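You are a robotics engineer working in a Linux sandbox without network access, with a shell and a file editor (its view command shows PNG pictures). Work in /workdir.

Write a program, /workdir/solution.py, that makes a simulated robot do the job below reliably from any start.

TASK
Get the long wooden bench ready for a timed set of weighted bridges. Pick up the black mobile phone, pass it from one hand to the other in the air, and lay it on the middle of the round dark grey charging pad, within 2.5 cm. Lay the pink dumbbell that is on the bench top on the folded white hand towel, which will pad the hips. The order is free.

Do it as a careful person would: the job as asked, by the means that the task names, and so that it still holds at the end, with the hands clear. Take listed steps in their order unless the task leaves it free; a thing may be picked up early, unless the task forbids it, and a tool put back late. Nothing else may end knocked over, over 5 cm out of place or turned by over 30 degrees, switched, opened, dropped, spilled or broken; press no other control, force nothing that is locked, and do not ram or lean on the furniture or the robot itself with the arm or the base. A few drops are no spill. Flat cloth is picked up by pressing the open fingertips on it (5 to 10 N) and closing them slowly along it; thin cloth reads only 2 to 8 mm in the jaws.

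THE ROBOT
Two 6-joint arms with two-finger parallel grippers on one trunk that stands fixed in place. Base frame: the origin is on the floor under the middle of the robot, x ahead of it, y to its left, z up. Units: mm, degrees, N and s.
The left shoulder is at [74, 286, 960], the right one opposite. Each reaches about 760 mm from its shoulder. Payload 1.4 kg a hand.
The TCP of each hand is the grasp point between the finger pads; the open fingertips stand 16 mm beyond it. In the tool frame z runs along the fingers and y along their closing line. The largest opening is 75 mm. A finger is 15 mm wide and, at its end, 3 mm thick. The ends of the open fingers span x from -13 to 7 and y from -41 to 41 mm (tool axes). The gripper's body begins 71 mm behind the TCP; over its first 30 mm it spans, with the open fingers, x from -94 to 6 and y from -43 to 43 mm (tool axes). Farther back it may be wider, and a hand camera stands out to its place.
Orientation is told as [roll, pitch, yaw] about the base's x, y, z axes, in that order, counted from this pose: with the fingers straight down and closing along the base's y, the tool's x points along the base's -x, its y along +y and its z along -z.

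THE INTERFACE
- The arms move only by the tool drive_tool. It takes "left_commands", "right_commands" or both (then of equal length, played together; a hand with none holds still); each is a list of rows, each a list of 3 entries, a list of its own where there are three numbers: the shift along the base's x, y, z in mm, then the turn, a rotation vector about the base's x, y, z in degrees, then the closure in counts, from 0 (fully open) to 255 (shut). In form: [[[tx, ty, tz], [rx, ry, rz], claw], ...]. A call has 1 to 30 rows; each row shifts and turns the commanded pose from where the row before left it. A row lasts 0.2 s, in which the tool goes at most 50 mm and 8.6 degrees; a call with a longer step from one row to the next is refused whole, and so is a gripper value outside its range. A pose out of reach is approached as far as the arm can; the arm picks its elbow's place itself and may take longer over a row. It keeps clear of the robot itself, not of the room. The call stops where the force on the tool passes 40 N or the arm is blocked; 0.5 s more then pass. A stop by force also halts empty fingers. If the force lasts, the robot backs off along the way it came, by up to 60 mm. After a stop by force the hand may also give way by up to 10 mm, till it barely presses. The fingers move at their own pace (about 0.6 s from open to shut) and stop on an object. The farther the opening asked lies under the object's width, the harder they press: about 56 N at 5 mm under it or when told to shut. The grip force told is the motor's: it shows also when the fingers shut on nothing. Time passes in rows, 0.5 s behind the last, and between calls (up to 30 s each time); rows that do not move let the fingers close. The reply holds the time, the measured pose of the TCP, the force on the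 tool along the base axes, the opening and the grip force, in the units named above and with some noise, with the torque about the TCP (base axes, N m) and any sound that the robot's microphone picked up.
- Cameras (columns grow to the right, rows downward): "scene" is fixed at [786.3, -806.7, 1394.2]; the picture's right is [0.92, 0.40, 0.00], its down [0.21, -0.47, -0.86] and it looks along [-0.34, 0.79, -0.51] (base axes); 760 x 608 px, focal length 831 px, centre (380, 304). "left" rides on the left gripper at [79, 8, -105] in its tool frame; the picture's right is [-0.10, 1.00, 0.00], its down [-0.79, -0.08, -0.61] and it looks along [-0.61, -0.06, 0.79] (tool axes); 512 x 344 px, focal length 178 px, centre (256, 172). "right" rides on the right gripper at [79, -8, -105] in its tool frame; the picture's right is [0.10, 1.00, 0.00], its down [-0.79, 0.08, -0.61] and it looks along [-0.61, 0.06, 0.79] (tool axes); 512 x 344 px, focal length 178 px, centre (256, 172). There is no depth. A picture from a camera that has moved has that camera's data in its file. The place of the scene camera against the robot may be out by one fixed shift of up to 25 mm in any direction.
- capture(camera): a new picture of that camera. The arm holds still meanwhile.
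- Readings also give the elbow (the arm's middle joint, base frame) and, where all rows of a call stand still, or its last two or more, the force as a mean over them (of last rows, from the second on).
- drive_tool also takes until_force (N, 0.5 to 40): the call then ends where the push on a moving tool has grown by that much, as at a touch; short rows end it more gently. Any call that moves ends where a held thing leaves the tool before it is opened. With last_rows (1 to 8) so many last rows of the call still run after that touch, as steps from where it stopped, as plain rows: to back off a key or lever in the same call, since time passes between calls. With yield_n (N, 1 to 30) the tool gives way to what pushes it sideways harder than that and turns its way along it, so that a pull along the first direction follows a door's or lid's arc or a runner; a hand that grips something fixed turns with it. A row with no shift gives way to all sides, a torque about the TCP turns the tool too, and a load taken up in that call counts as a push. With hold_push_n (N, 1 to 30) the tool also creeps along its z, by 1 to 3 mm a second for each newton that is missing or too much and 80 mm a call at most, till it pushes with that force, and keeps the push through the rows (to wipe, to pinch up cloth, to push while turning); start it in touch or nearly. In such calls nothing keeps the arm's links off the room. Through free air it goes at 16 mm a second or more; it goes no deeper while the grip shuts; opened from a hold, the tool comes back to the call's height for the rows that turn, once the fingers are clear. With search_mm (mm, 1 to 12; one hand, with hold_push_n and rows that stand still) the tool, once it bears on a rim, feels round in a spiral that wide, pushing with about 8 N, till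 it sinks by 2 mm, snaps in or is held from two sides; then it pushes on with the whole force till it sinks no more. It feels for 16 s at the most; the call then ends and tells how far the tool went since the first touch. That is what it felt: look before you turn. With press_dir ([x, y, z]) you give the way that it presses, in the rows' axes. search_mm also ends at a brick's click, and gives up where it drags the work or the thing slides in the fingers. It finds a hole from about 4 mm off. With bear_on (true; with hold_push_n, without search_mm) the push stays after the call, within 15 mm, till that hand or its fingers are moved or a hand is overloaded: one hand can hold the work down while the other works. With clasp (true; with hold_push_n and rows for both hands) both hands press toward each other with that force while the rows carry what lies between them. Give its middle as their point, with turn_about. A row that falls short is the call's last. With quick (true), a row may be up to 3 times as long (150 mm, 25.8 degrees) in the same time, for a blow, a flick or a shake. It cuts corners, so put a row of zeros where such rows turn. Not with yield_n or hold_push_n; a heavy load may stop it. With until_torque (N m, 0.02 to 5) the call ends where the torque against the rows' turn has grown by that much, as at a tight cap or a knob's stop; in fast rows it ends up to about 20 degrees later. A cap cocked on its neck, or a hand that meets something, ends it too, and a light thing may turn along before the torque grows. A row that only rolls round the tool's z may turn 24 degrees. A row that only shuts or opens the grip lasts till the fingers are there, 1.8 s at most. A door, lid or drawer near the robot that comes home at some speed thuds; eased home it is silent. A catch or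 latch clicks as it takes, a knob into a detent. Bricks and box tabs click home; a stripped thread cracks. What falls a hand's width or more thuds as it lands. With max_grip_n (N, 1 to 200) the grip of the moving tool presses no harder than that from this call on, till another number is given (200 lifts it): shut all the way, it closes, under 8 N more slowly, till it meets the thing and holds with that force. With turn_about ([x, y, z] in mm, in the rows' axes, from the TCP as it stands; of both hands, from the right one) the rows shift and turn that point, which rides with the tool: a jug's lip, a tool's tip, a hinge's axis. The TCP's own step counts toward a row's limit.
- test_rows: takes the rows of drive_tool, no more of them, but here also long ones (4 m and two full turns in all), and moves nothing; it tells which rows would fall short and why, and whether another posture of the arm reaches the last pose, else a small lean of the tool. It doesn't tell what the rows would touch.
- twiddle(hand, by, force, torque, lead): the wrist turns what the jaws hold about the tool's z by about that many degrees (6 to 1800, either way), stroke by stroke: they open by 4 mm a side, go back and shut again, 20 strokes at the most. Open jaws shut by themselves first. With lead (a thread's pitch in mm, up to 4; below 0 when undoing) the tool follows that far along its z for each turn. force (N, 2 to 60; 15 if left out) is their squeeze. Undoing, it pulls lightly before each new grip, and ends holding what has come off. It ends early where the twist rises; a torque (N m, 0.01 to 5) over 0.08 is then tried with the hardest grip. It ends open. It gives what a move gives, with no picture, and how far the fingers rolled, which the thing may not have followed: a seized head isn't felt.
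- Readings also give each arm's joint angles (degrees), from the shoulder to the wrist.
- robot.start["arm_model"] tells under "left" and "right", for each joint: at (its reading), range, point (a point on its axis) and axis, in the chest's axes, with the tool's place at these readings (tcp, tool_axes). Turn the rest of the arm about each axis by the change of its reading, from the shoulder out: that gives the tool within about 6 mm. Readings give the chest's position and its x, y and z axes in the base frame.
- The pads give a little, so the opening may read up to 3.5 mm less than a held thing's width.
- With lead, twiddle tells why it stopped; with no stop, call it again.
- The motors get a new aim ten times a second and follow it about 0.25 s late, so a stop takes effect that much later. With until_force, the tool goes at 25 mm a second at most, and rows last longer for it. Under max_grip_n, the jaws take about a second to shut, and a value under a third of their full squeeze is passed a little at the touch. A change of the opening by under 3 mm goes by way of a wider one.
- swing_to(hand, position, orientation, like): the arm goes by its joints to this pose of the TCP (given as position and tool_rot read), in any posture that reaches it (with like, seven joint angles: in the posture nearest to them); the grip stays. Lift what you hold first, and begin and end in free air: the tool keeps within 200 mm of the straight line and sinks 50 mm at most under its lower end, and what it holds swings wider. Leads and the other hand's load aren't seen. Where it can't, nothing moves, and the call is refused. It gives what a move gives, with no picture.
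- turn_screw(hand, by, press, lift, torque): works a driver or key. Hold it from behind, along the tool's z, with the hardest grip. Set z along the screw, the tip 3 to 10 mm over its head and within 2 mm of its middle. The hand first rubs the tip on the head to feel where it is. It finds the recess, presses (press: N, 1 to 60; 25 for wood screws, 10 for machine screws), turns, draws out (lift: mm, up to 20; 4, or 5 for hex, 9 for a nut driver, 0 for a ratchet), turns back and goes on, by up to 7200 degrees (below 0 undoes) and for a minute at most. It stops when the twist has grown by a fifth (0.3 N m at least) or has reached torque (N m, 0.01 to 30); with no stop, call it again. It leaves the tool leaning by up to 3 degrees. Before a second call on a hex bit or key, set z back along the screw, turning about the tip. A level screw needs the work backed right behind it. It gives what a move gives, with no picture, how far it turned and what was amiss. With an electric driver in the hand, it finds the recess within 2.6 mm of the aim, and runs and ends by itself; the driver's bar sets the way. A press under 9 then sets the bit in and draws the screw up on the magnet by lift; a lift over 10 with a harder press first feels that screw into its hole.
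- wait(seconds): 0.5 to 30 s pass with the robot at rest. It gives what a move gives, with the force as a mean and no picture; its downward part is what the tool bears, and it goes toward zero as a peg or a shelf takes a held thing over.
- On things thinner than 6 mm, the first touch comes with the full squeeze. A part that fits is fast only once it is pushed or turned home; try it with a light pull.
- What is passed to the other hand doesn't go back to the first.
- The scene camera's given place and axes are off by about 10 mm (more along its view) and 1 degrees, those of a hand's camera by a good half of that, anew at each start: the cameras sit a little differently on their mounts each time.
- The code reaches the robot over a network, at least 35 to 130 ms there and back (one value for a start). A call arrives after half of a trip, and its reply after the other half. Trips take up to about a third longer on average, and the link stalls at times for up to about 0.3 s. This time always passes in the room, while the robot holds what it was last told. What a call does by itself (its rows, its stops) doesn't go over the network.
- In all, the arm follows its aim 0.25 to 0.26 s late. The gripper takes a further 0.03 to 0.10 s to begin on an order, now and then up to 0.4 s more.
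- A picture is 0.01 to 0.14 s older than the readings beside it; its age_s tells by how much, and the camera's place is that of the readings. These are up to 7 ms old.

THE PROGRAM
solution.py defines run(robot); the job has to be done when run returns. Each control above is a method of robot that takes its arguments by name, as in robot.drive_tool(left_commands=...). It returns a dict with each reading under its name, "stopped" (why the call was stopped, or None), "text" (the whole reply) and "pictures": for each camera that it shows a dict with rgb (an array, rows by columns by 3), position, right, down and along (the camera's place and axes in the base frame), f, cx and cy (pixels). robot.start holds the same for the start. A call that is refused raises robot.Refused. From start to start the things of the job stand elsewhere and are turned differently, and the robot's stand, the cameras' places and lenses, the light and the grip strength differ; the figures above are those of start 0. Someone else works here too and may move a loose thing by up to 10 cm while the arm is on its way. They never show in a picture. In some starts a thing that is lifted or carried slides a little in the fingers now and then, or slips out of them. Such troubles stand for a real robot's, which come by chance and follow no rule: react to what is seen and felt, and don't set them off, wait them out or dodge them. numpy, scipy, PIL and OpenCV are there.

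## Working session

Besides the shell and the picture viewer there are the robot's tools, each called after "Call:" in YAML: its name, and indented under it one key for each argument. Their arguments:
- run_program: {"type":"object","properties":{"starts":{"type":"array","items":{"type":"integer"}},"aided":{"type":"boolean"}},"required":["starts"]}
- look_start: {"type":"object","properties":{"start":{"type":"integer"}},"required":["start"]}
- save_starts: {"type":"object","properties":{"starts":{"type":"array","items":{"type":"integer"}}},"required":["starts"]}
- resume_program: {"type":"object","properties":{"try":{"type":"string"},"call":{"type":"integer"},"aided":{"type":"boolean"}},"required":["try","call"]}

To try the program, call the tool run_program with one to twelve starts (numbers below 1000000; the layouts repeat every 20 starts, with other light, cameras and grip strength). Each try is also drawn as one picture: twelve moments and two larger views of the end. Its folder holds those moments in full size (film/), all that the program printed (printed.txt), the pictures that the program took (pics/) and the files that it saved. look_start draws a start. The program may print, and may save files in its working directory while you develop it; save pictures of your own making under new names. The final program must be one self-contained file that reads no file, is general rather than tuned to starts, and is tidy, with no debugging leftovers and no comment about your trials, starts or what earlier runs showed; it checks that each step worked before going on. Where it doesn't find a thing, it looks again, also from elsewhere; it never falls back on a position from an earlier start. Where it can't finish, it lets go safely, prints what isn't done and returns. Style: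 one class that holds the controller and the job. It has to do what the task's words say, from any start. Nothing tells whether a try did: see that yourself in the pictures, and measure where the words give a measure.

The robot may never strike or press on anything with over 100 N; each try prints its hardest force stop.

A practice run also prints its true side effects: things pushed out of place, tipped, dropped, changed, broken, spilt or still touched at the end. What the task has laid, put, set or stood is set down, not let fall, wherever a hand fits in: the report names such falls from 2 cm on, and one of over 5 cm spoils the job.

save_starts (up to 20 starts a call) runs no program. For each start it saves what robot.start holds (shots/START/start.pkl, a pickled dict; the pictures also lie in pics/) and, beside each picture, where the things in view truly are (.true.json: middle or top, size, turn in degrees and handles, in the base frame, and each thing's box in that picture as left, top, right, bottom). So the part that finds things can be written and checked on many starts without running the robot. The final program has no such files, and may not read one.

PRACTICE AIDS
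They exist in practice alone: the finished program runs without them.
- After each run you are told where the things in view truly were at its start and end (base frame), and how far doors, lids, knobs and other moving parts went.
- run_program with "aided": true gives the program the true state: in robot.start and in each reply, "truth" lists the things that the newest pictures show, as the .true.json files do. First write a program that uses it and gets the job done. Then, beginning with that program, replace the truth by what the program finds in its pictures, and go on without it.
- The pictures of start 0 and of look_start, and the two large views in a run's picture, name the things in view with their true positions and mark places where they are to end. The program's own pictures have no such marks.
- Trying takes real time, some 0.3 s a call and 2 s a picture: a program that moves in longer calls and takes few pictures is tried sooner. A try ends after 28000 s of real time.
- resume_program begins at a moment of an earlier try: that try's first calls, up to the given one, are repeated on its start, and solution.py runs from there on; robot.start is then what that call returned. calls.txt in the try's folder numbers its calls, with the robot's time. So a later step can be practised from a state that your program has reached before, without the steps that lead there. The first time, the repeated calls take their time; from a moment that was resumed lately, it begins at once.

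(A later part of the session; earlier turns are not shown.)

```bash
            plan = cheapest((cost + then + pose_cost(mover, [way @ grasp, nudged(way, 70 * UP) @ grasp], boxes)
                             + 0.004 * distance(way, pose), mover, pose, grasp, way)
                            for cost, _, pose, grasp in self.pick_options(mover, "phone", shifting_grasps())[:4]
                            for then, goal in goals for way in (goal, goal @ HALF_TURN))
            if plan:
                return plan
        return None

    # ------------------------------------------------------------ picking up and setting down

    def home_in(self, hand, name, thing, grasp, spread=HAND_SPREAD):
        """Steers the open hand from stand-off to stand-off by its camera; returns the thing's pose as last seen."""
        within = np.array([3.0, 1.2, 2.0] if name == "phone" else [4.0, 4.0, 4.0])
        for stand_off in STAND_OFFS[name][1:]:
            aim = nudged(grasp, np.array(stand_off, float))
            for _ in range(3):
                self.settle(hand, thing @ aim, 0.7 * within)
                seen = self.see(hand, name, thing, spread)
                if name == "dumbbell":
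                    seen = make_pose(seen[:3, 3], yaw_of(seen))
                jump, thing = np.linalg.norm(seen[:3, 3] - thing[:3, 3]), seen
                if jump > 12:
                    raise RuntimeError(f"the {name} has moved")
                error = np.abs(step_between(np.linalg.inv(thing) @ self.tool(hand), aim))
                if np.all(error[:3] < within * (1 + stand_off[2] / 40)) and error[3:].max() < 2:
                    break
            else:
                if np.any(error[:3] > 3 * within):
                    raise RuntimeError(f"the {hand} hand does not get into line with the {name}")
        return thing

    def close_on(self, hand, name, thing):
        self.set_claw(hand, SHUT)
        if not self.grips(hand, name):
            self.set_claw(hand, OPEN)
            raise RuntimeError(f"the {hand} hand missed the {name}")
        self.held[hand] = name, np.linalg.inv(self.tool(hand)) @ thing

    def check_hold(self, hand):
        """Makes sure that the hand still has its load; returns the hand's pose in the load's frame."""
        name, in_hand = self.held[hand]
        if not self.grips(hand, name):
            raise RuntimeError(f"the {name} has slipped out of the {hand} hand")
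        if name == "phone":
            seen = self.see(hand, name, self.tool(hand) @ in_hand, HELD_SPREAD)
            self.held[hand] = name, np.linalg.inv(self.tool(hand)) @ seen
        return np.linalg.inv(self.held[hand][1])

    def pick_up(self, name, planner):
        """Plans, looks at the thing from above, plans anew with that, and lifts it. Returns the plan."""
        plan = planner()
        for look in range(4):
            if plan is None:
                raise RuntimeError(f"no hand can get at the {name}")
            log("plan", name, round(plan[0], 1), plan[1], describe(plan[3]))  # DEV
            _, hand, pose, grasp = plan[:4]
            self.park(OTHER[hand])
            self.travel(hand, pose @ nudged(grasp, np.array(STAND_OFFS[name][0], float)))
            seen = self.see(hand, name, pose)
            if look == 0:
                self.correct_scene(seen[:3, 3] - pose[:3, 3])
            self.note(name, seen)
            if look and distance(seen, pose) < 10:
                break
            plan = planner()
        else:
            raise RuntimeError(f"the {name} does not lie still")
        if name == "dumbbell":
            seen = make_pose(seen[:3, 3], yaw_of(seen))
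        seen = self.home_in(hand, name, seen, grasp)
        if name == "dumbbell":
            self.settle(hand, seen @ grasp, (3, 3, 2.5), tries=3, speed=12)
        self.close_on(hand, name, seen)
        self.note(name, seen)
        self.rise(hand, CARRY_Z[name] + grasp[2, 3], speed=10)
        self.check_hold(hand)
        return plan

    def correct_scene(self, error):
        """Moves all that the scene camera showed by its error, as a hand's camera has measured it on one thing."""
        shift = error * [1, 1, 0]
        if np.linalg.norm(self.scene_shift + shift) < 70:
            self.scene_shift += shift
            self.things = {name: nudged(pose, shift) for name, pose in self.things.items()}
            self.first_places = {name: place + shift for name, place in self.first_places.items()}

    def set_down(self, hand, goal):
        """Carries the load over the goal, lowers it until it rests, lets go and lifts the hand clear."""
        name = self.held[hand][0]
        self.travel(hand, make_pose([*goal[:2, 3], CARRY_Z[name]], yaw_of(goal)) @ np.linalg.inv(self.held[hand][1]))
        grasp = self.check_hold(hand)
        self.settle(hand, nudged(goal, 22 * UP) @ grasp, (5, 5, 5), tries=2, speed=10)
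        self.touch_down(hand, (goal @ grasp)[2, 3] - 35, 5.0)
        self.let_go(hand)
        self.rise(hand, BENCH_Z + 130, speed=12)

    # ------------------------------------------------------------ the dumbbell

    def dumbbell_step(self):
        """True if the dumbbell lies on the towel; otherwise moves it there, or nearer."""
        self.survey({"dumbbell", "towel"})
        ends = carry(np.linalg.inv(self.things["towel"]) @ self.things["dumbbell"], np.vstack(DUMBBELL[1:]))
        on_towel = np.all(np.abs(ends[:, :2]) < TOWEL[0][-1, :2])
        if on_towel and (distance(self.things["dumbbell"], self.things["towel"]) < TOWEL_TOLERANCE
                         or self.plan_dumbbell() is None):
            return True
        _, hand, _, grasp = self.pick_up("dumbbell", self.plan_dumbbell)
        self.set_down(hand, self.plan_dumbbell_drop(hand, grasp)[1])
        return False

    # ------------------------------------------------------------ the phone

    def plan_phone(self):
        """(cost, hand, pose, grasp, next): next is "lay", "pass", or a pose on the bench to shift the phone to."""
        layings = {hand: self.laying_options(hand, 0) for hand in SIDE}
        if self.receiver and layings[self.receiver]:
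            for option in self.pick_options(self.receiver, "phone", layings[self.receiver]):
                return *option, "lay"
            shift = self.plan_shift(self.receiver, layings[self.receiver])
            if shift and shift[1] == self.receiver:
                return shift
        givers = [OTHER[hand] for hand in SIDE if layings[hand]]
        passes = []
        for giver in givers:
            laying_cost, taking = cheapest(layings[OTHER[giver]])
            for cost, _, pose, grasp in self.pick_options(giver, "phone", giving_grasps()):
                meeting = self.plan_meeting(giver, grasp, taking)
                if meeting:
                    passes.append((cost + laying_cost + meeting[0], giver, pose, grasp, "pass"))
                    break
        return cheapest(passes) or cheapest(filter(None, (self.plan_shift(giver, giving_grasps()) for giver in givers)))

    def pass_phone(self, giver):
        taker = OTHER[giver]
        giving = np.linalg.inv(self.held[giver][1])
        choice = cheapest(self.laying_options(taker, 3))
        meeting = choice and self.plan_meeting(giver, giving, choice[1])
        if not meeting:
            raise RuntimeError("the hands can't meet")
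        (_, pose, turn), taking = meeting, choice[1]
        log("meeting", round(meeting[0], 1), pose[:3, 3], yaw_of(pose), describe(taking))  # DEV
        self.travel(giver, pose @ giving)
        giving = self.check_hold(giver)
        expected = self.tool(giver) @ self.held[giver][1] @ turn
        gap = carry(turn @ giving, HAND_POINTS)[:, 0].min() - carry(taking, HAND_POINTS)[:, 0].max()
        log("gap", gap)  # DEV
        if gap < 4:
            raise RuntimeError("the phone has slid, and the other hand has no room")
        self.travel(taker, expected @ nudged(taking, np.array(STAND_OFFS["phone"][0], float)))
        seen = self.home_in(taker, "phone", self.see(taker, "phone", expected, HELD_SPREAD), taking, HELD_SPREAD)
        self.close_on(taker, "phone", seen)
        self.let_go(giver)
        away = -self.tool(giver)[:3, 2] + UP
        self.follow(giver, [nudged(self.tool(giver), 30 * away)], 10)
        self.check_hold(taker)
        self.receiver = taker
        self.park(giver)

    def see_pad(self, hand, expected):
        """The poses of the pad and of the hand in the held phone's frame, both from one picture."""
        if not self.grips(hand, "phone"):
            raise RuntimeError(f"the phone has slipped out of the {hand} hand")
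        view = self.hand_view(hand)
        phone = self.tool(hand) @ self.held[hand][1]
        seen = find_phone(view, phone, HELD_SPREAD)
        log_seen(self, hand, "phone", seen)  # DEV
        if seen is not None:
            phone = facing(seen, phone)
            self.held[hand] = "phone", np.linalg.inv(self.tool(hand)) @ phone
        blank_body(view, phone, PHONE[0])
        pad = find_solid(view, "pad", expected, 170, HAND_SPREAD, least_seen=0.45)
        log_seen(self, hand, "pad", pad)  # DEV
        return pad, np.linalg.inv(self.held[hand][1])

    def lay_phone(self, hand):
        pad, grasp = self.things["pad"], np.linalg.inv(self.held[hand][1])
        stand_offs = [(-45, 0, 75), (-15, 0, 55), (0, 0, 32)]
        stage = 0
        for _ in range(10):
            plan = self.plan_laying(hand, grasp)
            if plan is None:
                raise RuntimeError(f"the {hand} hand can't get the phone onto the pad")
            offset = np.linalg.inv(self.things["pad"]) @ plan[1]
            goal = facing(pad, self.things["pad"]) @ offset
            if stage == len(stand_offs):
                break
            hover = goal @ nudged(grasp, np.array(stand_offs[stage], float))
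            if stage == 0:
                self.travel(hand, hover)
            else:
                self.settle(hand, hover, (4, 4, 4), tries=2, speed=12)
            seen, grasp = self.see_pad(hand, pad)
            if seen is None:
                raise RuntimeError(f"the {hand} hand does not see the pad")
            stage = stage + 1 if distance(seen, pad) < 12 else 0
            pad = seen
            self.note("pad", pad)
        else:
            raise RuntimeError("the pad does not lie still")
        self.settle(hand, nudged(goal, 9 * UP) @ grasp, (3, 3, 3), tries=3, speed=10)
        self.touch_down(hand, (goal @ grasp)[2, 3] - 8, 3.0)
        self.let_go(hand)
        self.rise(hand, BENCH_Z + 100, speed=10)

    def phone_step(self):
        """True if the phone has been passed and lies on the pad; otherwise does the next thing toward that."""
        self.survey({"phone", "pad"})
        if self.receiver and distance(self.things["phone"], self.things["pad"]) < PAD_TOLERANCE:
            return True
        _, hand, _, _, then = self.pick_up("phone", self.plan_phone)
        if not isinstance(then, str):
            self.set_down(hand, then)
            return False
        if then == "pass":
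            self.pass_phone(hand)
        self.lay_phone(self.receiver)
        return False

    # ------------------------------------------------------------ the whole

    def make_safe(self):
        """Gets the empty hands clear, and sets down on a free spot whatever is still held."""
        for hand in sorted(SIDE, key=lambda hand: hand in self.held and self.grips(hand, self.held[hand][0])):
            if hand in self.held and self.grips(hand, self.held[hand][0]):
                name, in_hand = self.held[hand]
                now, grasp = self.tool(hand) @ in_hand, np.linalg.inv(in_hand)
                goals = [make_pose(place, yaw_of(now) + turn) for turn in range(-90, 91, 30)
                         for place in self.free_spots(name) + [self.things[name][:3, 3]]]
                plan = cheapest((pose_cost(hand, [goal @ grasp], self.obstacles(name)) + 0.01 * distance(goal, now),
                                 goal) for goal in goals)
                self.set_down(hand, plan[1] if plan else facing(self.things[name], now))
            else:
                self.let_go(hand)
                self.rise(hand, max(self.tool(hand)[2, 3] + 40, BENCH_Z + 110), speed=10)
            self.park(hand)

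    def repeat(self, step, tries):
        for _ in range(tries):
            try:
                if step():
                    return True
            except (RuntimeError, self.robot.Refused) as trouble:
                print(f"Trouble: {trouble}.")
                for _ in range(4):
                    try:
                        self.make_safe()
                        break
                    except (RuntimeError, self.robot.Refused) as trouble:
                        print(f"Trouble while clearing up: {trouble}.")
        return False

    def run(self):
        self.scene_survey(self.robot.start["pictures"]["scene"])
        done = {"the dumbbell is not on the towel": self.repeat(self.dumbbell_step, 8),
                "the phone is not passed and laid on the pad": self.repeat(self.phone_step, 9)}
        for hand in SIDE:
            self.park(hand)
        print("Done." if all(done.values()) else "Not done: " + "; ".join(k for k, ok in done.items() if not ok) + ".")


def run(robot):
    start_log()  # DEV
    BenchJob(robot).run()
E
cat > pdev.py <<'E'


# DEV-BEGIN
import sys
np.set_printoptions(precision=1, suppress=True, linewidth=250)
LOG = [sys.stdout]
def start_log():
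    import builtins
    LOG[0] = open("log.txt", "w", buffering=1)
    plain = builtins.print
    def both(*a, **k):
        plain(*a, **k)
        if "file" not in k: plain("##", *a, file=LOG[0])
    globals()["print"] = both
def log(*a): print(*a, file=LOG[0])
def euler(pose): return Rotation.from_matrix(pose[:3, :3]).as_euler("xyz", True)
def describe(grasp): return np.r_[grasp[:3, 3], euler(grasp @ FINGERS_DOWN)]
def log_move(r, h, step):
    extra = [f"{k}: {r[k]}" for k in r if not k.startswith(("left_", "right_", "chest", "time", "text", "pictures", "stopped", "truth")) and "joints allow" not in k]
    log(f"  {r['time_s']:.1f} {h[0]}", step.round(), "at", np.array(r[h + "_position"]), np.array(r[h + "_tool_rot"]).round(), "F", np.array(r[h + "_force"]).round(), "w", r[h + "_width"], r[h + "_grasp_force"], r["stopped"] or "", *extra)
def log_seen(job, hand, name, pose):
    if pose is None: log("seen", hand, name, None, DEBUG[-4:] if name != "phone" else ""); return
    log("seen", hand[0], name, np.r_[pose[:3, 3], euler(pose)], "tool in it", describe(np.linalg.inv(pose) @ job.tool(hand)), max(DEBUG[-4:], key=lambda d: np.allclose(d[4], pose[:3, 3], atol=1))[1:3] if name != "phone" else "")
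# DEV-END
E
python3 - <<'E'
s=open('p2.py').read()
s=s.replace('''SCREEN = [box(''','''PHONE = [box((-67, 67), (-33.5, 33.5), (-5, 5))]
SCREEN = [box(''')
s=s.replace('''def edge_points(''','''def blank_body(view, pose, points):
    blank_out(view, cv2.convexHull(project(view, carry(pose, points)).astype(np.float32))[:, 0], margin=2)


def edge_points(''')
open('p2.py','w').write(s)
E
cat > build.sh <<'E'
#!/bin/bash
cd /workdir/dev
cat p1.py p2.py p3.py p4.py pdev.py > sol.py
if [ "$1" = final ]; then cat p1.py p2.py p3.py p4.py | grep -v "# DEV" > ../solution.py; else cp sol.py ../solution.py; fi
python3 -m py_compile ../solution.py && rm -rf ../__pycache__
E
chmod +x build.sh; ./build.sh
cat > test_plan.py <<'E'
import sys,time
from common import *
import sol
from sol import *
def job_for(s):
    t=truth(s);j=BenchJob.__new__(BenchJob);j.things={};j.first_places={};j.receiver=None;j.held={}
    yaw=t['charging pad']['yaw']
    for n,k in [('towel','hand towel'),('pad','charging pad'),('phone','mobile phone'),('dumbbell','dumbbell')]:
        j.note(n,make_pose(t[k].get('centre') or t[k]['top'],t[k].get('yaw',yaw)))
    return j
if __name__=='__main__':
  for s in map(int,sys.argv[1:] or range(20)):
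    j=job_for(s);t0=time.time()
    p=j.plan_dumbbell();line=f'{s:2d} '
    if p:
        d=j.plan_dumbbell_drop(p[1],p[3]);line+=f'db {p[1]:5s} {p[0]:4.1f} lean/roll {describe(p[3])[[4,3]].round()} off {distance(d[1],j.things["towel"]):3.0f} yaw {yaw_of(d[1]):4.0f}'
        j.note('dumbbell',d[1])
    line+=f' {time.time()-t0:.0f}s |';t0=time.time()
    p=j.plan_phone()
    if p:
        line+=f' {p[1]} {p[0]:4.1f} {describe(p[3])[[0,4]].round()} {p[4] if isinstance(p[4],str) else "shift"}'
        if isinstance(p[4],str):
            c=cheapest(j.laying_options(OTHER[p[1]],3));m=j.plan_meeting(p[1],p[3],c[1]);l=j.plan_laying(OTHER[p[1]],c[1])
            line+=f' meet {m[0]:.1f} {m[1][:2,3].round()} {yaw_of(m[1]):.0f} lay {l[0]:.1f} lean {-describe(c[1])[4]:.0f} turn {yaw_of(l[1])-bearing(OTHER[p[1]],j.things["pad"][:3,3]):.0f} short {distance(l[1],j.things["pad"]):.0f} gap {carry(m[2] @ p[3], HAND_POINTS)[:, 0].min() - carry(c[1], HAND_POINTS)[:, 0].max():.0f}'
    print(line,f'{time.time()-t0:.0f}s',flush=True)
E
python3 test_plan.py $(seq 0 9) > ../out/a.txt & python3 test_plan.py $(seq 10 19) > ../out/b.txt; wait; cat ../out/a.txt ../out/b.txt
```

```text
 0 db left   1.1 lean/roll [-30.   0.] off   0 yaw  -60 3s | right  2.3 [-50. -32.] pass meet 0.4 [ 457. -175.] 96 lay 1.8 lean 42 turn 0 short 0 gap 26 2s
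 1 db left   0.4 lean/roll [-20.   0.] off   0 yaw  -75 2s | right  0.6 [-50. -32.] pass meet 0.3 [ 444. -150.] 96 lay 0.5 lean 39 turn 20 short 0 gap 21 1s
 2 db left   1.2 lean/roll [-20.  11.] off   0 yaw  -75 1s | right  2.3 [-50. -32.] pass meet 0.4 [ 489. -106.] 96 lay 1.8 lean 42 turn 0 short 0 gap 26 1s
 3 db left   1.2 lean/roll [-20. -11.] off   0 yaw   75 2s | right  0.6 [-50. -32.] pass meet 0.3 [467. -90.] 96 lay 0.5 lean 39 turn 15 short 0 gap 21 2s
 4 db left   1.1 lean/roll [-20.   0.] off   0 yaw    0 3s | right  0.4 [-50. -32.] pass meet 0.1 [502. -65.] 96 lay 0.2 lean 39 turn 15 short 0 gap 21 2s
 5 db left   2.7 lean/roll [-39.  13.] off   0 yaw  -75 2s | left 10.2 [48. 25.] pass meet 0.8 [ 373. -105.] 60 lay 0.0 lean 39 turn 0 short 0 gap 23 1s
 6 db left   0.9 lean/roll [-20.   0.] off   0 yaw  -75 2s | right  4.3 [48. 25.] pass meet 0.1 [451. -96.] -84 lay 0.2 lean 39 turn 25 short 0 gap 23 2s
 7 db left   7.2 lean/roll [ 5. 20.] off   0 yaw  -30 1s | right  0.7 [-50. -32.] pass meet 0.3 [395. 159.] 96 lay 0.4 lean 39 turn 35 short 0 gap 21 1s
 8 db left   2.4 lean/roll [-20.   0.] off   0 yaw  -75 1s | right  4.7 [48. 25.] pass meet 0.1 [428. -57.] -72 lay 0.2 lean 39 turn 25 short 0 gap 23 1s
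 9 db left   2.1 lean/roll [-20.   0.] off   0 yaw    0 1s | right  2.2 [-50. -32.] pass meet 0.2 [ 480. -142.] 96 lay 1.8 lean 42 turn 0 short 0 gap 26 1s
10 db left   0.7 lean/roll [-20.   0.] off   0 yaw    0 2s | right  0.7 [-50. -32.] pass meet 0.3 [475. -82.] 96 lay 0.5 lean 39 turn 15 short 0 gap 21 2s
11 db left   5.4 lean/roll [-37. -25.] off   0 yaw   60 1s | right  6.4 [-50. -32.] pass meet 0.4 [ 480. -158.] 96 lay 6.1 lean 45 turn 0 short 0 gap 32 1s
12 db left   0.8 lean/roll [-20.   0.] off   0 yaw    0 2s | right  2.3 [-50. -32.] pass meet 0.4 [ 475. -148.] 96 lay 1.8 lean 42 turn 0 short 0 gap 26 1s
13 db left   0.2 lean/roll [-20.   0.] off   0 yaw  -75 3s | right  4.4 [48. 25.] pass meet 0.1 [ 459. -129.] -84 lay 0.2 lean 39 turn 25 short 0 gap 23 3s
14 db left   1.1 lean/roll [-30.   0.] off   0 yaw  -60 2s | right  2.2 [-50. -32.] pass meet 0.3 [ 494. -112.] 96 lay 1.8 lean 42 turn 0 short 0 gap 26 1s
15 db left   1.1 lean/roll [-30.   0.] off   0 yaw  -60 2s | left  7.1 [48. 25.] pass meet 0.5 [427. -31.] 72 lay 0.0 lean 39 turn -0 short 0 gap 23 2s
16 db left   1.1 lean/roll [-30.   0.] off   0 yaw  -60 2s | right  2.2 [-50. -32.] pass meet 0.2 [ 483. -109.] 96 lay 1.8 lean 42 turn 0 short 0 gap 26 1s
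17 db left   0.2 lean/roll [-20.   0.] off   0 yaw  120 2s | right  6.0 [-50. -38.] pass meet 5.2 [390. 234.] 96 lay 0.2 lean 39 turn 20 short 0 gap 32 1s
18 db left   0.8 lean/roll [-20.   0.] off   0 yaw    0 2s | right  2.2 [-50. -32.] pass meet 0.3 [ 488. -132.] 96 lay 1.8 lean 42 turn 0 short 0 gap 26 1s
19 db left   0.3 lean/roll [-20.   0.] off   0 yaw  -75 2s | right  5.3 [48. 25.] pass meet 0.0 [ 446. -129.] -84 lay 0.5 lean 39 turn 20 short 0 gap 23 1s
```

```bash
cd /workdir; ls; ls dev; cat dev/build.sh; wc -l dev/p*.py; cat dev/p1.py dev/p2.py
```

```text
dev
out
pics
runs
shots
solution.py
start0
ba.py
beam.py
build.sh
common.py
ik.py
kin.py
ov2.py
overview.py
p1.py
p2.py
p3.py
p4.py
pdev.py
sol.py
test_plan.py
test_scene.py
tile.py
tmpl.py
tri.py
vis.py
x1.py
x2.py
z.py
#!/bin/bash
cd /workdir/dev
cat p1.py p2.py p3.py p4.py pdev.py > sol.py
if [ "$1" = final ]; then cat p1.py p2.py p3.py p4.py | grep -v "# DEV" > ../solution.py; else cp sol.py ../solution.py; fi
python3 -m py_compile ../solution.py && rm -rf ../__pycache__
   63 dev/p1.py
  324 dev/p2.py
   86 dev/p3.py
  610 dev/p4.py
   24 dev/pdev.py
 1107 total
"""Lay the dumbbell on the towel; pass the phone from hand to hand and lay it on the charging pad.

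Things are found by fitting their outlines to the pictures. The scene camera gives rough places;
every grasp and set-down is then steered by the camera of the hand that does it, calibrated against
that hand's own fingers. Poses are 4x4 matrices in the base frame, in mm and degrees.
"""
import itertools

import cv2
import numpy as np
from scipy.spatial.transform import Rotation

BENCH_Z = 780.0
UP = np.array([0.0, 0.0, 1.0])
SIDE = {"left": 1.0, "right": -1.0}


# ---------------------------------------------------------------- poses

def make_pose(position=(0, 0, 0), yaw=0.0, pitch=0.0, roll=0.0):
    pose = np.eye(4)
    pose[:3, :3] = Rotation.from_euler("xyz", [roll, pitch, yaw], degrees=True).as_matrix()
    pose[:3, 3] = position
    return pose


FINGERS_DOWN = make_pose(pitch=180)


def tool_pose(position, yaw=0.0, lean=0.0):
    """Fingers down, leaning forward by `lean`, with forward turned by `yaw`."""
    return make_pose(position, yaw, -lean) @ FINGERS_DOWN


def carry(pose, points):
    return np.asarray(points, float) @ pose[:3, :3].T + pose[:3, 3]


def nudged(pose, step):
    """The pose shifted by step[:3] and turned about its own origin by the rotation vector step[3:]."""
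    out = pose.copy()
    out[:3, 3] += step[:3]
    if len(step) > 3:
        out[:3, :3] = Rotation.from_rotvec(step[3:], degrees=True).as_matrix() @ pose[:3, :3]
    return out


def step_between(start, end):
    turn = Rotation.from_matrix(end[:3, :3] @ start[:3, :3].T).as_rotvec(degrees=True)
    return np.r_[end[:3, 3] - start[:3, 3], turn]


def yaw_of(pose):
    return np.degrees(np.arctan2(pose[1, 0], pose[0, 0]))


def slope_of(pose):
    return np.degrees(np.arccos(np.clip(pose[2, 2], -1, 1)))


def wrap(angle):
    return (angle + 180.0) % 360.0 - 180.0


# ---------------------------------------------------------------- shapes (lists of convex parts)

def ring(radius, count):
    angle = np.arange(count) * 2 * np.pi / count
    return radius * np.c_[np.cos(angle), np.sin(angle)]


def along_x(*sections):
    return np.vstack([np.c_[np.full(count, x), ring(radius, count)] for x, radius, count in sections])


def box(xs, ys, zs):
    return np.array(list(itertools.product(xs, ys, zs)), float)


PHONE = [box((-67, 67), (-33.5, 33.5), (-5, 5))]
SCREEN = [box((-53.5, 42.5), (-27, 27), (5,))]
PHONE_KEYS = box((50, 56), (-19, -8, 8, 19), (6,))
PAD = [np.vstack([np.c_[ring(54, 36), np.full(36, z)] for z in (-5, 5)])]
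TOWEL = [box((-125, 125), (-215, 215), (0,))]
DUMBBELL = [along_x((-50, 15, 16), (0, 17, 16), (50, 15, 16))] + [
    along_x((50 * s, 29, 6), (55 * s, 34.6, 6), (84 * s, 34.6, 6), (89 * s, 29, 6)) for s in (-1, 1)]
REST_Z = {"phone": BENCH_Z + 5, "pad": BENCH_Z + 5, "towel": BENCH_Z + 15, "dumbbell": BENCH_Z + 30}

# The outlines of the open left fingers as their camera sees them (tool axes); the right hand is the mirror image.
FINGER_OUTLINES = [
    np.array([[-49.3, -62.0, -61.5], [6.6, -62.0, -61.5], [6.5, -62.0, -53.4], [6.3, -44.6, -11.2],
              [5.6, -40.5, 15.6], [7.9, -37.5, 15.2], [-4.5, -37.5, 16.5], [-16.8, -37.5, 3.1],
              [-60.5, -40.8, -42.3]]),
    np.array([[-42.8, 39.6, -27.4], [-15.9, 37.5, 0.3], [-3.5, 37.5, 14.0], [7.3, 37.5, 14.0],
              [6.8, 40.2, 14.8], [6.3, 45.2, -11.2], [5.9, 60.5, -46.8], [5.2, 61.9, -50.9],
              [3.7, 63.1, -68.4], [-27.8, 59.7, -70.2]])]


def nominal_mount(hand):
    """The hand camera's pose in the tool frame, by design."""
    side = SIDE[hand]
    right, along = np.array([-0.0976 * side, 0.9952, 0.0]), np.array([-0.6093, -0.0598 * side, 0.7907])
    mount = make_pose((79.3, 7.8 * side, -103.8))
    mount[:3, :3] = Rotation.from_matrix(np.c_[right, np.cross(along, right), along]).as_matrix()
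    return mount


def finger_outlines(hand, width=75.0):
    shut = (75.0 - width) / 2
    return [(line + [0, way * shut, 0]) * [1, SIDE[hand], 1] for line, way in zip(FINGER_OUTLINES, (1, -1))]


# ---------------------------------------------------------------- pictures

def make_view(picture, pose=None):
    """A picture with its camera's pose and the channels in which the things stand out."""
    if pose is None:
        pose = make_pose(picture["position"])
        axes = np.c_[picture["right"], picture["down"], picture["along"]]
        pose[:3, :3] = Rotation.from_matrix(axes).as_matrix()
    rgb = cv2.GaussianBlur(picture["rgb"].astype(np.float32), (0, 0), 0.6)
    red, green, blue = np.log(rgb + 12).transpose(2, 0, 1)
    pale = blue - red
    return {"pose": pose, "f": picture["f"], "centre": np.array([picture["cx"], picture["cy"]]),
            "free": np.ones(red.shape, np.float32), "pale": pale,
            "blue": rgb[..., 2] / 150, "dark": -rgb[..., 0] / 80,
            "pink": np.clip((red - 2 * green + blue) / 0.7, 0, 1.2) * np.clip((rgb[..., 2] - 8) / 12, 0, 1),
            "grey": np.minimum(pale, -0.3) - red / 1.5,
            "white": np.minimum(pale, -0.4) + np.minimum(blue, 4.8)}


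def project(view, points):
    local = (points - view["pose"][:3, 3]) @ view["pose"][:3, :3]
    return view["centre"] + view["f"] * local[..., :2] / np.maximum(local[..., 2:], 1.0)


def rays(view, pixels):
    flat = (np.asarray(pixels, float) - view["centre"]) / view["f"]
    return np.c_[flat, np.ones(len(flat))] @ view["pose"][:3, :3].T


def sample(image, pixels, outside=None):
    grid = (pixels - 0.5).astype(np.float32).reshape(-1, pixels.shape[-2], 2)
    border = cv2.BORDER_REPLICATE if outside is None else cv2.BORDER_CONSTANT
    values = cv2.remap(image, grid, None, cv2.INTER_LINEAR, borderMode=border, borderValue=outside or 0)
    return values.reshape(pixels.shape[:-1])


def blank_out(view, pixels, margin=3):
    polygon = np.clip(pixels, -3000, 3000).round().astype(np.int32)
    cv2.fillPoly(view["free"], [polygon], 0)
    cv2.polylines(view["free"], [polygon], True, 0, 2 * margin + 1)


def blank_body(view, pose, points):
    blank_out(view, cv2.convexHull(project(view, carry(pose, points)).astype(np.float32))[:, 0], margin=2)


def edge_points(view, pose, lines, spacing):
    """Points along clockwise lines (object frame), with their outward normals in the picture."""
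    points, normals = [], []
    for line in lines:
        pixels = project(view, carry(pose, line))
        legs = np.diff(pixels, axis=0)
        lengths = np.maximum(np.linalg.norm(legs, axis=1), 1e-6)
        ends = np.cumsum(lengths)
        count = int(np.clip(ends[-1] / spacing, 4, 200))
        at = (np.arange(count) + 0.5) * ends[-1] / count
        leg = np.searchsorted(ends, at)
        back = ((ends[leg] - at) / lengths[leg])[:, None]
        points.append(line[leg] * back + line[leg + 1] * (1 - back))
        normals.append(legs[leg, ::-1] * [1, -1] / lengths[leg, None])
    return np.vstack(points), np.vstack(normals)


def silhouette(view, pose, parts, spacing=3.0):
    """Edge points on the outline of a union of convex parts."""
    hulls = []
    for part in parts:
        pixels = project(view, carry(pose, part)).astype(np.float32)
        order = cv2.convexHull(pixels, returnPoints=False).ravel()
        hulls.append((part[np.r_[order, order[0]]], pixels[order]))
    points, normals = [], []
    for line, own in hulls:
        spots, outward = edge_points(view, pose, [line], spacing)
        beside = project(view, carry(pose, spots)) + 1.5 * outward
        seen = [all(cv2.pointPolygonTest(hull, tuple(pixel), False) < 0 for _, hull in hulls if hull is not own)
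                for pixel in beside]
        points.append(spots[seen])
        normals.append(outward[seen])
    return np.vstack(points), np.vstack(normals)


def find_edges(image, pixels, normals, reach):
    """Along each normal: where the image falls most steeply, and by how much it falls there."""
    offsets = np.arange(-reach - 1, reach + 1.01, 0.25)
    profile = sample(image, pixels[:, None] + offsets[:, None] * normals[:, None])
    fall = profile[:, :-8] - profile[:, 8:]
    peak = np.clip(fall.argmax(1), 1, fall.shape[1] - 2)
    before, top, after = (fall[np.arange(len(peak)), peak + k] for k in (-1, 0, 1))
    between = np.clip(0.5 * (before - after) / np.minimum(before - 2 * top + after, -1e-6), -1, 1)
    return offsets[peak + 4] + 0.25 * between, top


def solve_pose(pose, misfit, prior, spread, rounds=3, robust=True):
    """Gauss-Newton on misfit(pose), pulled toward the prior by 1 / spread."""
    for _ in range(rounds):
        now = misfit(pose)
        slope = np.array([misfit(nudged(pose, 0.02 * axis)) - now for axis in np.eye(6)]).T / 0.02
        trust = 1 / (1 + now ** 2) if robust else np.ones(len(now))
        pull = 1 / np.square(spread)
        stiffness = slope.T @ (slope * trust[:, None]) + np.diag(pull)
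        pose = nudged(pose, -np.linalg.solve(stiffness, slope.T @ (trust * now) + pull * step_between(prior, pose)))
    return pose


def fit_outline(view, channel, outline, pose, prior, spread, reaches=(6, 4, 3, 2, 2), slack=1.0):
    """Draws a pose onto the edges. Returns it, the share of the seen outline that fits, and the share seen."""
    for reach in reaches:
        points, normals = outline(pose)
        pixels = project(view, carry(pose, points))
        seen = sample(view["free"], pixels, outside=0) > 0.99
        if seen.sum() < 10:
            return pose, 0.0, 0.0
        points, normals, pixels = points[seen], normals[seen], pixels[seen]
        offset, fall = find_edges(view[channel], pixels, normals, reach)
        edges = pixels + offset[:, None] * normals
        weight = np.clip(fall / 0.2 - 0.4, 0, 1) / (slack * reach / 2)

        def gap(trial):
            return ((project(view, carry(trial, points)) - edges) * normals).sum(1)

        pose = solve_pose(pose, lambda trial: gap(trial) * weight, prior, spread)
    return pose, float(np.mean((np.abs(gap(pose)) < slack) & (fall > 0.14))), float(seen.mean())


def calibrate_mount(hand, pictures):
    """The camera's pose in the tool frame and how well it fits, from pictures of the open fingers."""
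    view = make_view(pictures[0], np.eye(4))
    view["dark"] = np.min([make_view(picture, np.eye(4))["dark"] for picture in pictures], axis=0)
    mount = nominal_mount(hand)
    lines = [carry(np.linalg.inv(mount), line[::int(SIDE[hand])]) for line in finger_outlines(hand)]
    points, normals = edge_points(view, np.eye(4), lines, 3.0)
    shifts = box(np.arange(-14, 14.1, 1.5), np.arange(-14, 14.1, 1.5), np.arange(-26, 26.1, 2))
    pixels = project(view, points + shifts[:, None])
    contrast = sample(view["dark"], pixels - 2.5 * normals) - sample(view["dark"], pixels + 2.5 * normals)
    guess = make_pose(shifts[np.clip(contrast, -0.6, 0.6).mean(1).argmax()])
    error, fit, _ = fit_outline(view, "dark", lambda pose: edge_points(view, pose, lines, 3.0), guess, np.eye(4),
                                [10, 10, 20, 0.8, 0.8, 0.8], reaches=(4, 3, 2, 2), slack=0.8)
    return mount @ np.linalg.inv(error), fit


def search_outline(view, channel, parts, places, yaws, probe, keep=3):
    """The level poses, among places x yaws, whose inside stands out best, each with its contrast."""
    pixels = project(view, places)
    places = places[np.all((pixels > -20) & (pixels < 2 * view["centre"] + 20), axis=1)][:30000]
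    if not len(places):
        return []
    scores = []
    for yaw in yaws:
        model = make_pose(np.median(places, axis=0), yaw)
        points, normals = silhouette(view, model, parts)
        some = np.linspace(0, len(points), 36, endpoint=False).astype(int)
        points, normals = carry(model, points[some]), normals[some]
        pixels = project(view, points)
        outward = rays(view, pixels + normals) - rays(view, pixels)
        outward *= probe / np.linalg.norm(outward, axis=1)[:, None]
        inner, outer = (project(view, places[:, None] + (points - model[:3, 3] + way * outward)) for way in (-1, 1))
        contrast = np.clip(sample(view[channel], inner) - sample(view[channel], outer), -0.7, 0.7)
        seen = sample(view["free"], inner, outside=0) * sample(view["free"], outer, outside=0)
        scores.append((contrast * seen + 0.15 * (1 - seen)).mean(1))
    scores = np.array(scores)
    best_yaw, scores = scores.argmax(0), scores.max(0)
    found = []
    for _ in range(keep):
        best = scores.argmax()
        found.append((make_pose(places[best], yaws[best_yaw[best]]), scores[best]))
        scores[np.linalg.norm(places - places[best], axis=1) < 40] = -1
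    return found


def places_around(near, radius, step, heights):
    across = np.arange(-radius, radius + 1, step)
    places = box(near[0] + across, near[1] + across, heights)
    return places[np.linalg.norm(places[:, :2] - near[:2], axis=1) <= radius]


def find_towel(view, near, radius):
    """The towel's outline is soft, so it is only searched for, first coarsely and then finely."""
    height = [REST_Z["towel"]]
    for pose, _ in search_outline(view, "white", TOWEL, places_around(near, radius, 16, height),
                                  np.arange(0, 180, 6), 22, keep=1):
        pose, contrast = search_outline(view, "white", TOWEL, places_around(pose[:3, 3], 28, 4, height),
                                        yaw_of(pose) + np.arange(-6, 7, 2), 14, keep=1)[0]
        if contrast > 0.3:
            return pose
    return None


# shape, channel, yaws, grid step (mm), probe depth (mm), edge slack (px)
SEARCHES = {"dumbbell": (DUMBBELL, "pink", np.arange(0, 180, 10), 8, 7, 2.0), "pad": (PAD, "grey", [0], 5, 5, 1.5)}


def find_solid(view, name, expected, radius, spread, least_seen=0.5):
    """The pose of the dumbbell or the pad: where it is expected, or else within `radius` of that; or None."""
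    parts, channel, yaws, step, probe, slack = SEARCHES[name]
    near = expected[:3, 3]

    def fitted(guess):
        pose, fit, seen = fit_outline(view, channel, lambda pose: silhouette(view, pose, parts), guess,
                                      level_prior(guess, expected), spread, reaches=(10, 7, 5, 4, 3), slack=slack)
        good = abs(pose[2, 3] - near[2]) < 45 and abs(pose[2, 0]) < 0.3 and fit >= 0.65 and seen >= least_seen
        DEBUG.append((name, round(fit, 2), round(seen, 2), good, pose[:3, 3].round()))  # DEV
        return (fit * seen if good else 0.0), fit, pose

    score, fit, pose = fitted(expected)
    if score and fit >= 0.8:
        return pose
    heights = near[2] + np.array([0] if radius > 250 else [-18, -6, 6, 18])
    guesses = search_outline(view, channel, parts, places_around(near, radius, step, heights), yaws, probe)
    score, _, pose = max([(score, fit, pose)] + [fitted(guess) for guess, _ in guesses], key=lambda found: found[0])
    return pose if score else None


DEBUG = []  # DEV
def screen_corners(view):
    """For each bright bluish-white patch, the four corners of a quadrilateral that fills it."""
    for palest in (0.02, -0.08, -0.2):
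        mask = ((view["pale"] > palest) & (view["blue"] > 0.7)).astype(np.uint8)
        mask = cv2.morphologyEx(mask, cv2.MORPH_CLOSE, np.ones((2, 2), np.uint8))
        contours = cv2.findContours(mask, cv2.RETR_EXTERNAL, cv2.CHAIN_APPROX_SIMPLE)[0]
        hulls = sorted((cv2.convexHull(contour) for contour in contours), key=cv2.contourArea, reverse=True)
        for hull in hulls[:6]:
            if cv2.contourArea(hull) < 120 or len(hull) < 4:
                continue
            corners = hull[:, 0].astype(float)
            while len(corners) > 4:
                a, b = np.roll(corners, 1, 0) - corners, np.roll(corners, -1, 0) - corners
                corners = np.delete(corners, np.abs(a[:, 0] * b[:, 1] - a[:, 1] * b[:, 0]).argmin(), 0)
            yield corners


def find_phone(view, expected, spread):
    """The pose of the phone, screen up and with its keys toward +x, or None."""
    corners_3d = SCREEN[0][[0, 1, 3, 2]]
    guesses = [expected]
    for corners in screen_corners(view):
        for turn in range(2):
            target = np.roll(corners, turn, 0)
            solved, rotation, shift = cv2.solvePnP(corners_3d, (target - view["centre"]) / view["f"], np.eye(3), None,
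                                                   flags=cv2.SOLVEPNP_SQPNP)
            if not solved:
                continue
            long_side = view["pose"][:3, :3] @ cv2.Rodrigues(rotation)[0][:, 0]
            guess = make_pose(carry(view["pose"], shift.ravel()), np.degrees(np.arctan2(long_side[1], long_side[0])))

            def corner_misfit(pose):
                return (project(view, carry(pose, corners_3d)) - target).ravel() / 2

            guess = solve_pose(guess, corner_misfit, level_prior(guess, expected), spread, rounds=5, robust=False)
            if np.abs(corner_misfit(guess)).max() < 5:
                guesses.append(guess)
    best, best_score = None, 0.0
    for guess in guesses:
        pose, fit, seen = fit_outline(view, "blue", lambda pose: silhouette(view, pose, SCREEN, 2.0), guess,
                                      level_prior(guess, expected), spread, reaches=(5, 3, 2, 2, 1.5), slack=0.6)
        odd = np.abs(step_between(level_prior(pose, expected), pose) / spread).max()
        if fit >= 0.7 and seen >= 0.55 and odd < 6 and fit * seen - 0.02 * odd > best_score and is_screen(view, pose):
            best, best_score = pose, fit * seen - 0.02 * odd
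    if best is None:
        return None
    turned = best @ make_pose((2 * SCREEN[0][:, 0].mean(), 0, 0), 180)
    return max((best, turned), key=lambda pose: sample(view["blue"], project(view, carry(pose, PHONE_KEYS))).mean())


def level_prior(guess, expected):
    """The expected pose, slid and turned within its own plane to where the guess lies."""
    local = np.linalg.inv(expected) @ guess
    return expected @ make_pose([*local[:2, 3], 0], yaw_of(local))


def is_screen(view, pose):
    """Bright, nearly colourless and with dark print on it."""
    pixels = project(view, carry(pose, box(np.arange(-45, 36, 2.5), np.arange(-20, 21, 4), (5,))))
    blue = sample(view["blue"], pixels)
    return np.median(sample(view["pale"], pixels)) > -0.15 and np.median(blue) > 0.8 and blue.min() < 0.85 * blue.max()
```

```bash
cd /workdir; cat dev/p3.py dev/pdev.py
```

```text
# ---------------------------------------------------------------- reach and clearance

# Points on the open hand (tool axes): fingers, finger carriers, body and camera.
HAND_POINTS = np.vstack([box((-5, 8), (-41, 41), (16,)), box((-17, 7), (-43, 43), (2,)),
                         box((-43, 7), (-51, 51), (-27,)), box((-94, -44, 7), (-62, 0, 62), (-60, -101)),
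                         box((20, 45), (0,), (-105,)), box((71, 101), (-20, 20), (-114,)),
                         box((86,), (-20, 20), (-99, -129))])
HALF_SIZES = {"phone": (67, 34, 6), "pad": (50, 50, 5), "towel": (130, 220, 12), "dumbbell": (89, 35, 30)}
# The robot's own beam and arm pedestals, with the margin that the arms keep from them.
ROBOT_BOXES = [(make_pose((30, 0, 830)), (142, 445, 36)),
               (make_pose((60, 300, 950)), (55, 55, 100)), (make_pose((60, -300, 950)), (55, 55, 100))]
JOINT_RANGES = np.array([[-88, 118], [14, 175], [-88, 88], [-88, 88], [-118, 118]])


def arm_base(hand):
    return np.array([60.0, 300.0 * SIDE[hand], 960.0])


def spare_reach(hand, pose):
    """How far the arm is from full stretch (mm) and from a joint's end (degrees) with its tool at this pose."""
    across, along = pose[:3, 0], pose[:3, 2]
    wrist = pose[:3, 3] - 44 * across - 166.3 * along - arm_base(hand)
    out = np.array([wrist[0], wrist[1], 0.0]) / np.hypot(wrist[0], wrist[1])
    pitch = np.arctan2(-along[2], along @ out)
    swing = np.arcsin(np.clip(along[1] * out[0] - along[0] * out[1], -1, 1))
    unrolled = -np.sin(pitch) * out - np.cos(pitch) * UP
    roll = np.arctan2(-unrolled @ pose[:3, 1], unrolled @ across)
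    radius, height = wrist @ out - 74 * np.cos(pitch) - 20, wrist[2] + 74 * np.sin(pitch)
    upper, fore, span = 264.0, 252.2, np.hypot(radius, height)
    bend = np.arccos(np.clip((span ** 2 - upper ** 2 - fore ** 2) / (2 * upper * fore), -1, 1))
    shoulder = np.arctan2(radius, height) - np.arctan2(fore * np.sin(bend), upper + fore * np.cos(bend))
    elbow = bend + np.radians(13.8)
    joints = np.degrees([shoulder, max(elbow, 1.0), pitch - shoulder - elbow + np.pi / 2, swing, roll])
    return upper + fore - span, np.minimum(joints - JOINT_RANGES[:, 0], JOINT_RANGES[:, 1] - joints).min()


def clearance(points, boxes):
    """The least distance of the points from the boxes; negative inside one."""
    least = np.inf
    for pose, half in boxes:
        beyond = np.abs((points - pose[:3, 3]) @ pose[:3, :3]) - half
        least = min(least, (np.linalg.norm(np.maximum(beyond, 0), axis=1) + np.minimum(beyond.max(1), 0)).min())
    return least


def pose_cost(hand, poses, boxes, load=()):
    """0 for poses that are easy and clear, more near any limit, infinite beyond one. `load`: points in tool axes."""
    cost = 0.0
    points = np.vstack([HAND_POINTS, np.reshape(load, (-1, 3))])
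    for pose in poses:
        stretch, joint = spare_reach(hand, pose)
        if stretch < 3 or joint < 3:
            return np.inf
        gap = clearance(carry(pose, points), boxes + ROBOT_BOXES)
        if gap < 1:
            return np.inf
        cost = max(cost, 6 * max(1 - stretch / 45, 0) ** 2 + 6 * max(1 - joint / 25, 0) ** 2
                   + 6 * max(1 - gap / 22, 0) ** 2)
    return cost


def cheapest(options):
    """Of (cost, ...) tuples, the one of least finite cost, or None."""
    return min((option for option in options if np.isfinite(option[0])), key=lambda option: option[0], default=None)


def bearing(hand, position):
    offset = position - arm_base(hand)
    return np.degrees(np.arctan2(offset[1], offset[0]))


def arc(hand, start, end, count=24):
    """Poses from start to end that swing round the arm's base, without turning the wrist through its end."""
    def unpack(pose):
        roll, pitch, yaw = Rotation.from_matrix((pose @ FINGERS_DOWN)[:3, :3]).as_euler("xyz", degrees=True)
        heading = bearing(hand, pose[:3, 3])
        radius = np.linalg.norm((pose[:3, 3] - arm_base(hand))[:2])
        return np.array([heading, radius, pose[2, 3], wrap(yaw - heading), pitch, roll])

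    poses = []
    for heading, radius, height, turn, pitch, roll in np.linspace(unpack(start), unpack(end), count + 1)[1:]:
        flat = arm_base(hand)[:2] + radius * np.array([np.cos(np.radians(heading)), np.sin(np.radians(heading))])
        poses.append(make_pose([*flat, height], heading + turn, pitch, roll) @ FINGERS_DOWN)
    return poses



# DEV-BEGIN
import sys
np.set_printoptions(precision=1, suppress=True, linewidth=250)
LOG = [sys.stdout]
def start_log():
    import builtins
    LOG[0] = open("log.txt", "w", buffering=1)
    plain = builtins.print
    def both(*a, **k):
        plain(*a, **k)
        if "file" not in k: plain("##", *a, file=LOG[0])
    globals()["print"] = both
def log(*a): print(*a, file=LOG[0])
def euler(pose): return Rotation.from_matrix(pose[:3, :3]).as_euler("xyz", True)
def describe(grasp): return np.r_[grasp[:3, 3], euler(grasp @ FINGERS_DOWN)]
def log_move(r, h, step):
    extra = [f"{k}: {r[k]}" for k in r if not k.startswith(("left_", "right_", "chest", "time", "text", "pictures", "stopped", "truth")) and "joints allow" not in k]
    log(f"  {r['time_s']:.1f} {h[0]}", step.round(), "at", np.array(r[h + "_position"]), np.array(r[h + "_tool_rot"]).round(), "F", np.array(r[h + "_force"]).round(), "w", r[h + "_width"], r[h + "_grasp_force"], r["stopped"] or "", *extra)
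def log_seen(job, hand, name, pose):
    if pose is None: log("seen", hand, name, None, DEBUG[-4:] if name != "phone" else ""); return
    log("seen", hand[0], name, np.r_[pose[:3, 3], euler(pose)], "tool in it", describe(np.linalg.inv(pose) @ job.tool(hand)), max(DEBUG[-4:], key=lambda d: np.allclose(d[4], pose[:3, 3], atol=1))[1:3] if name != "phone" else "")
# DEV-END
```

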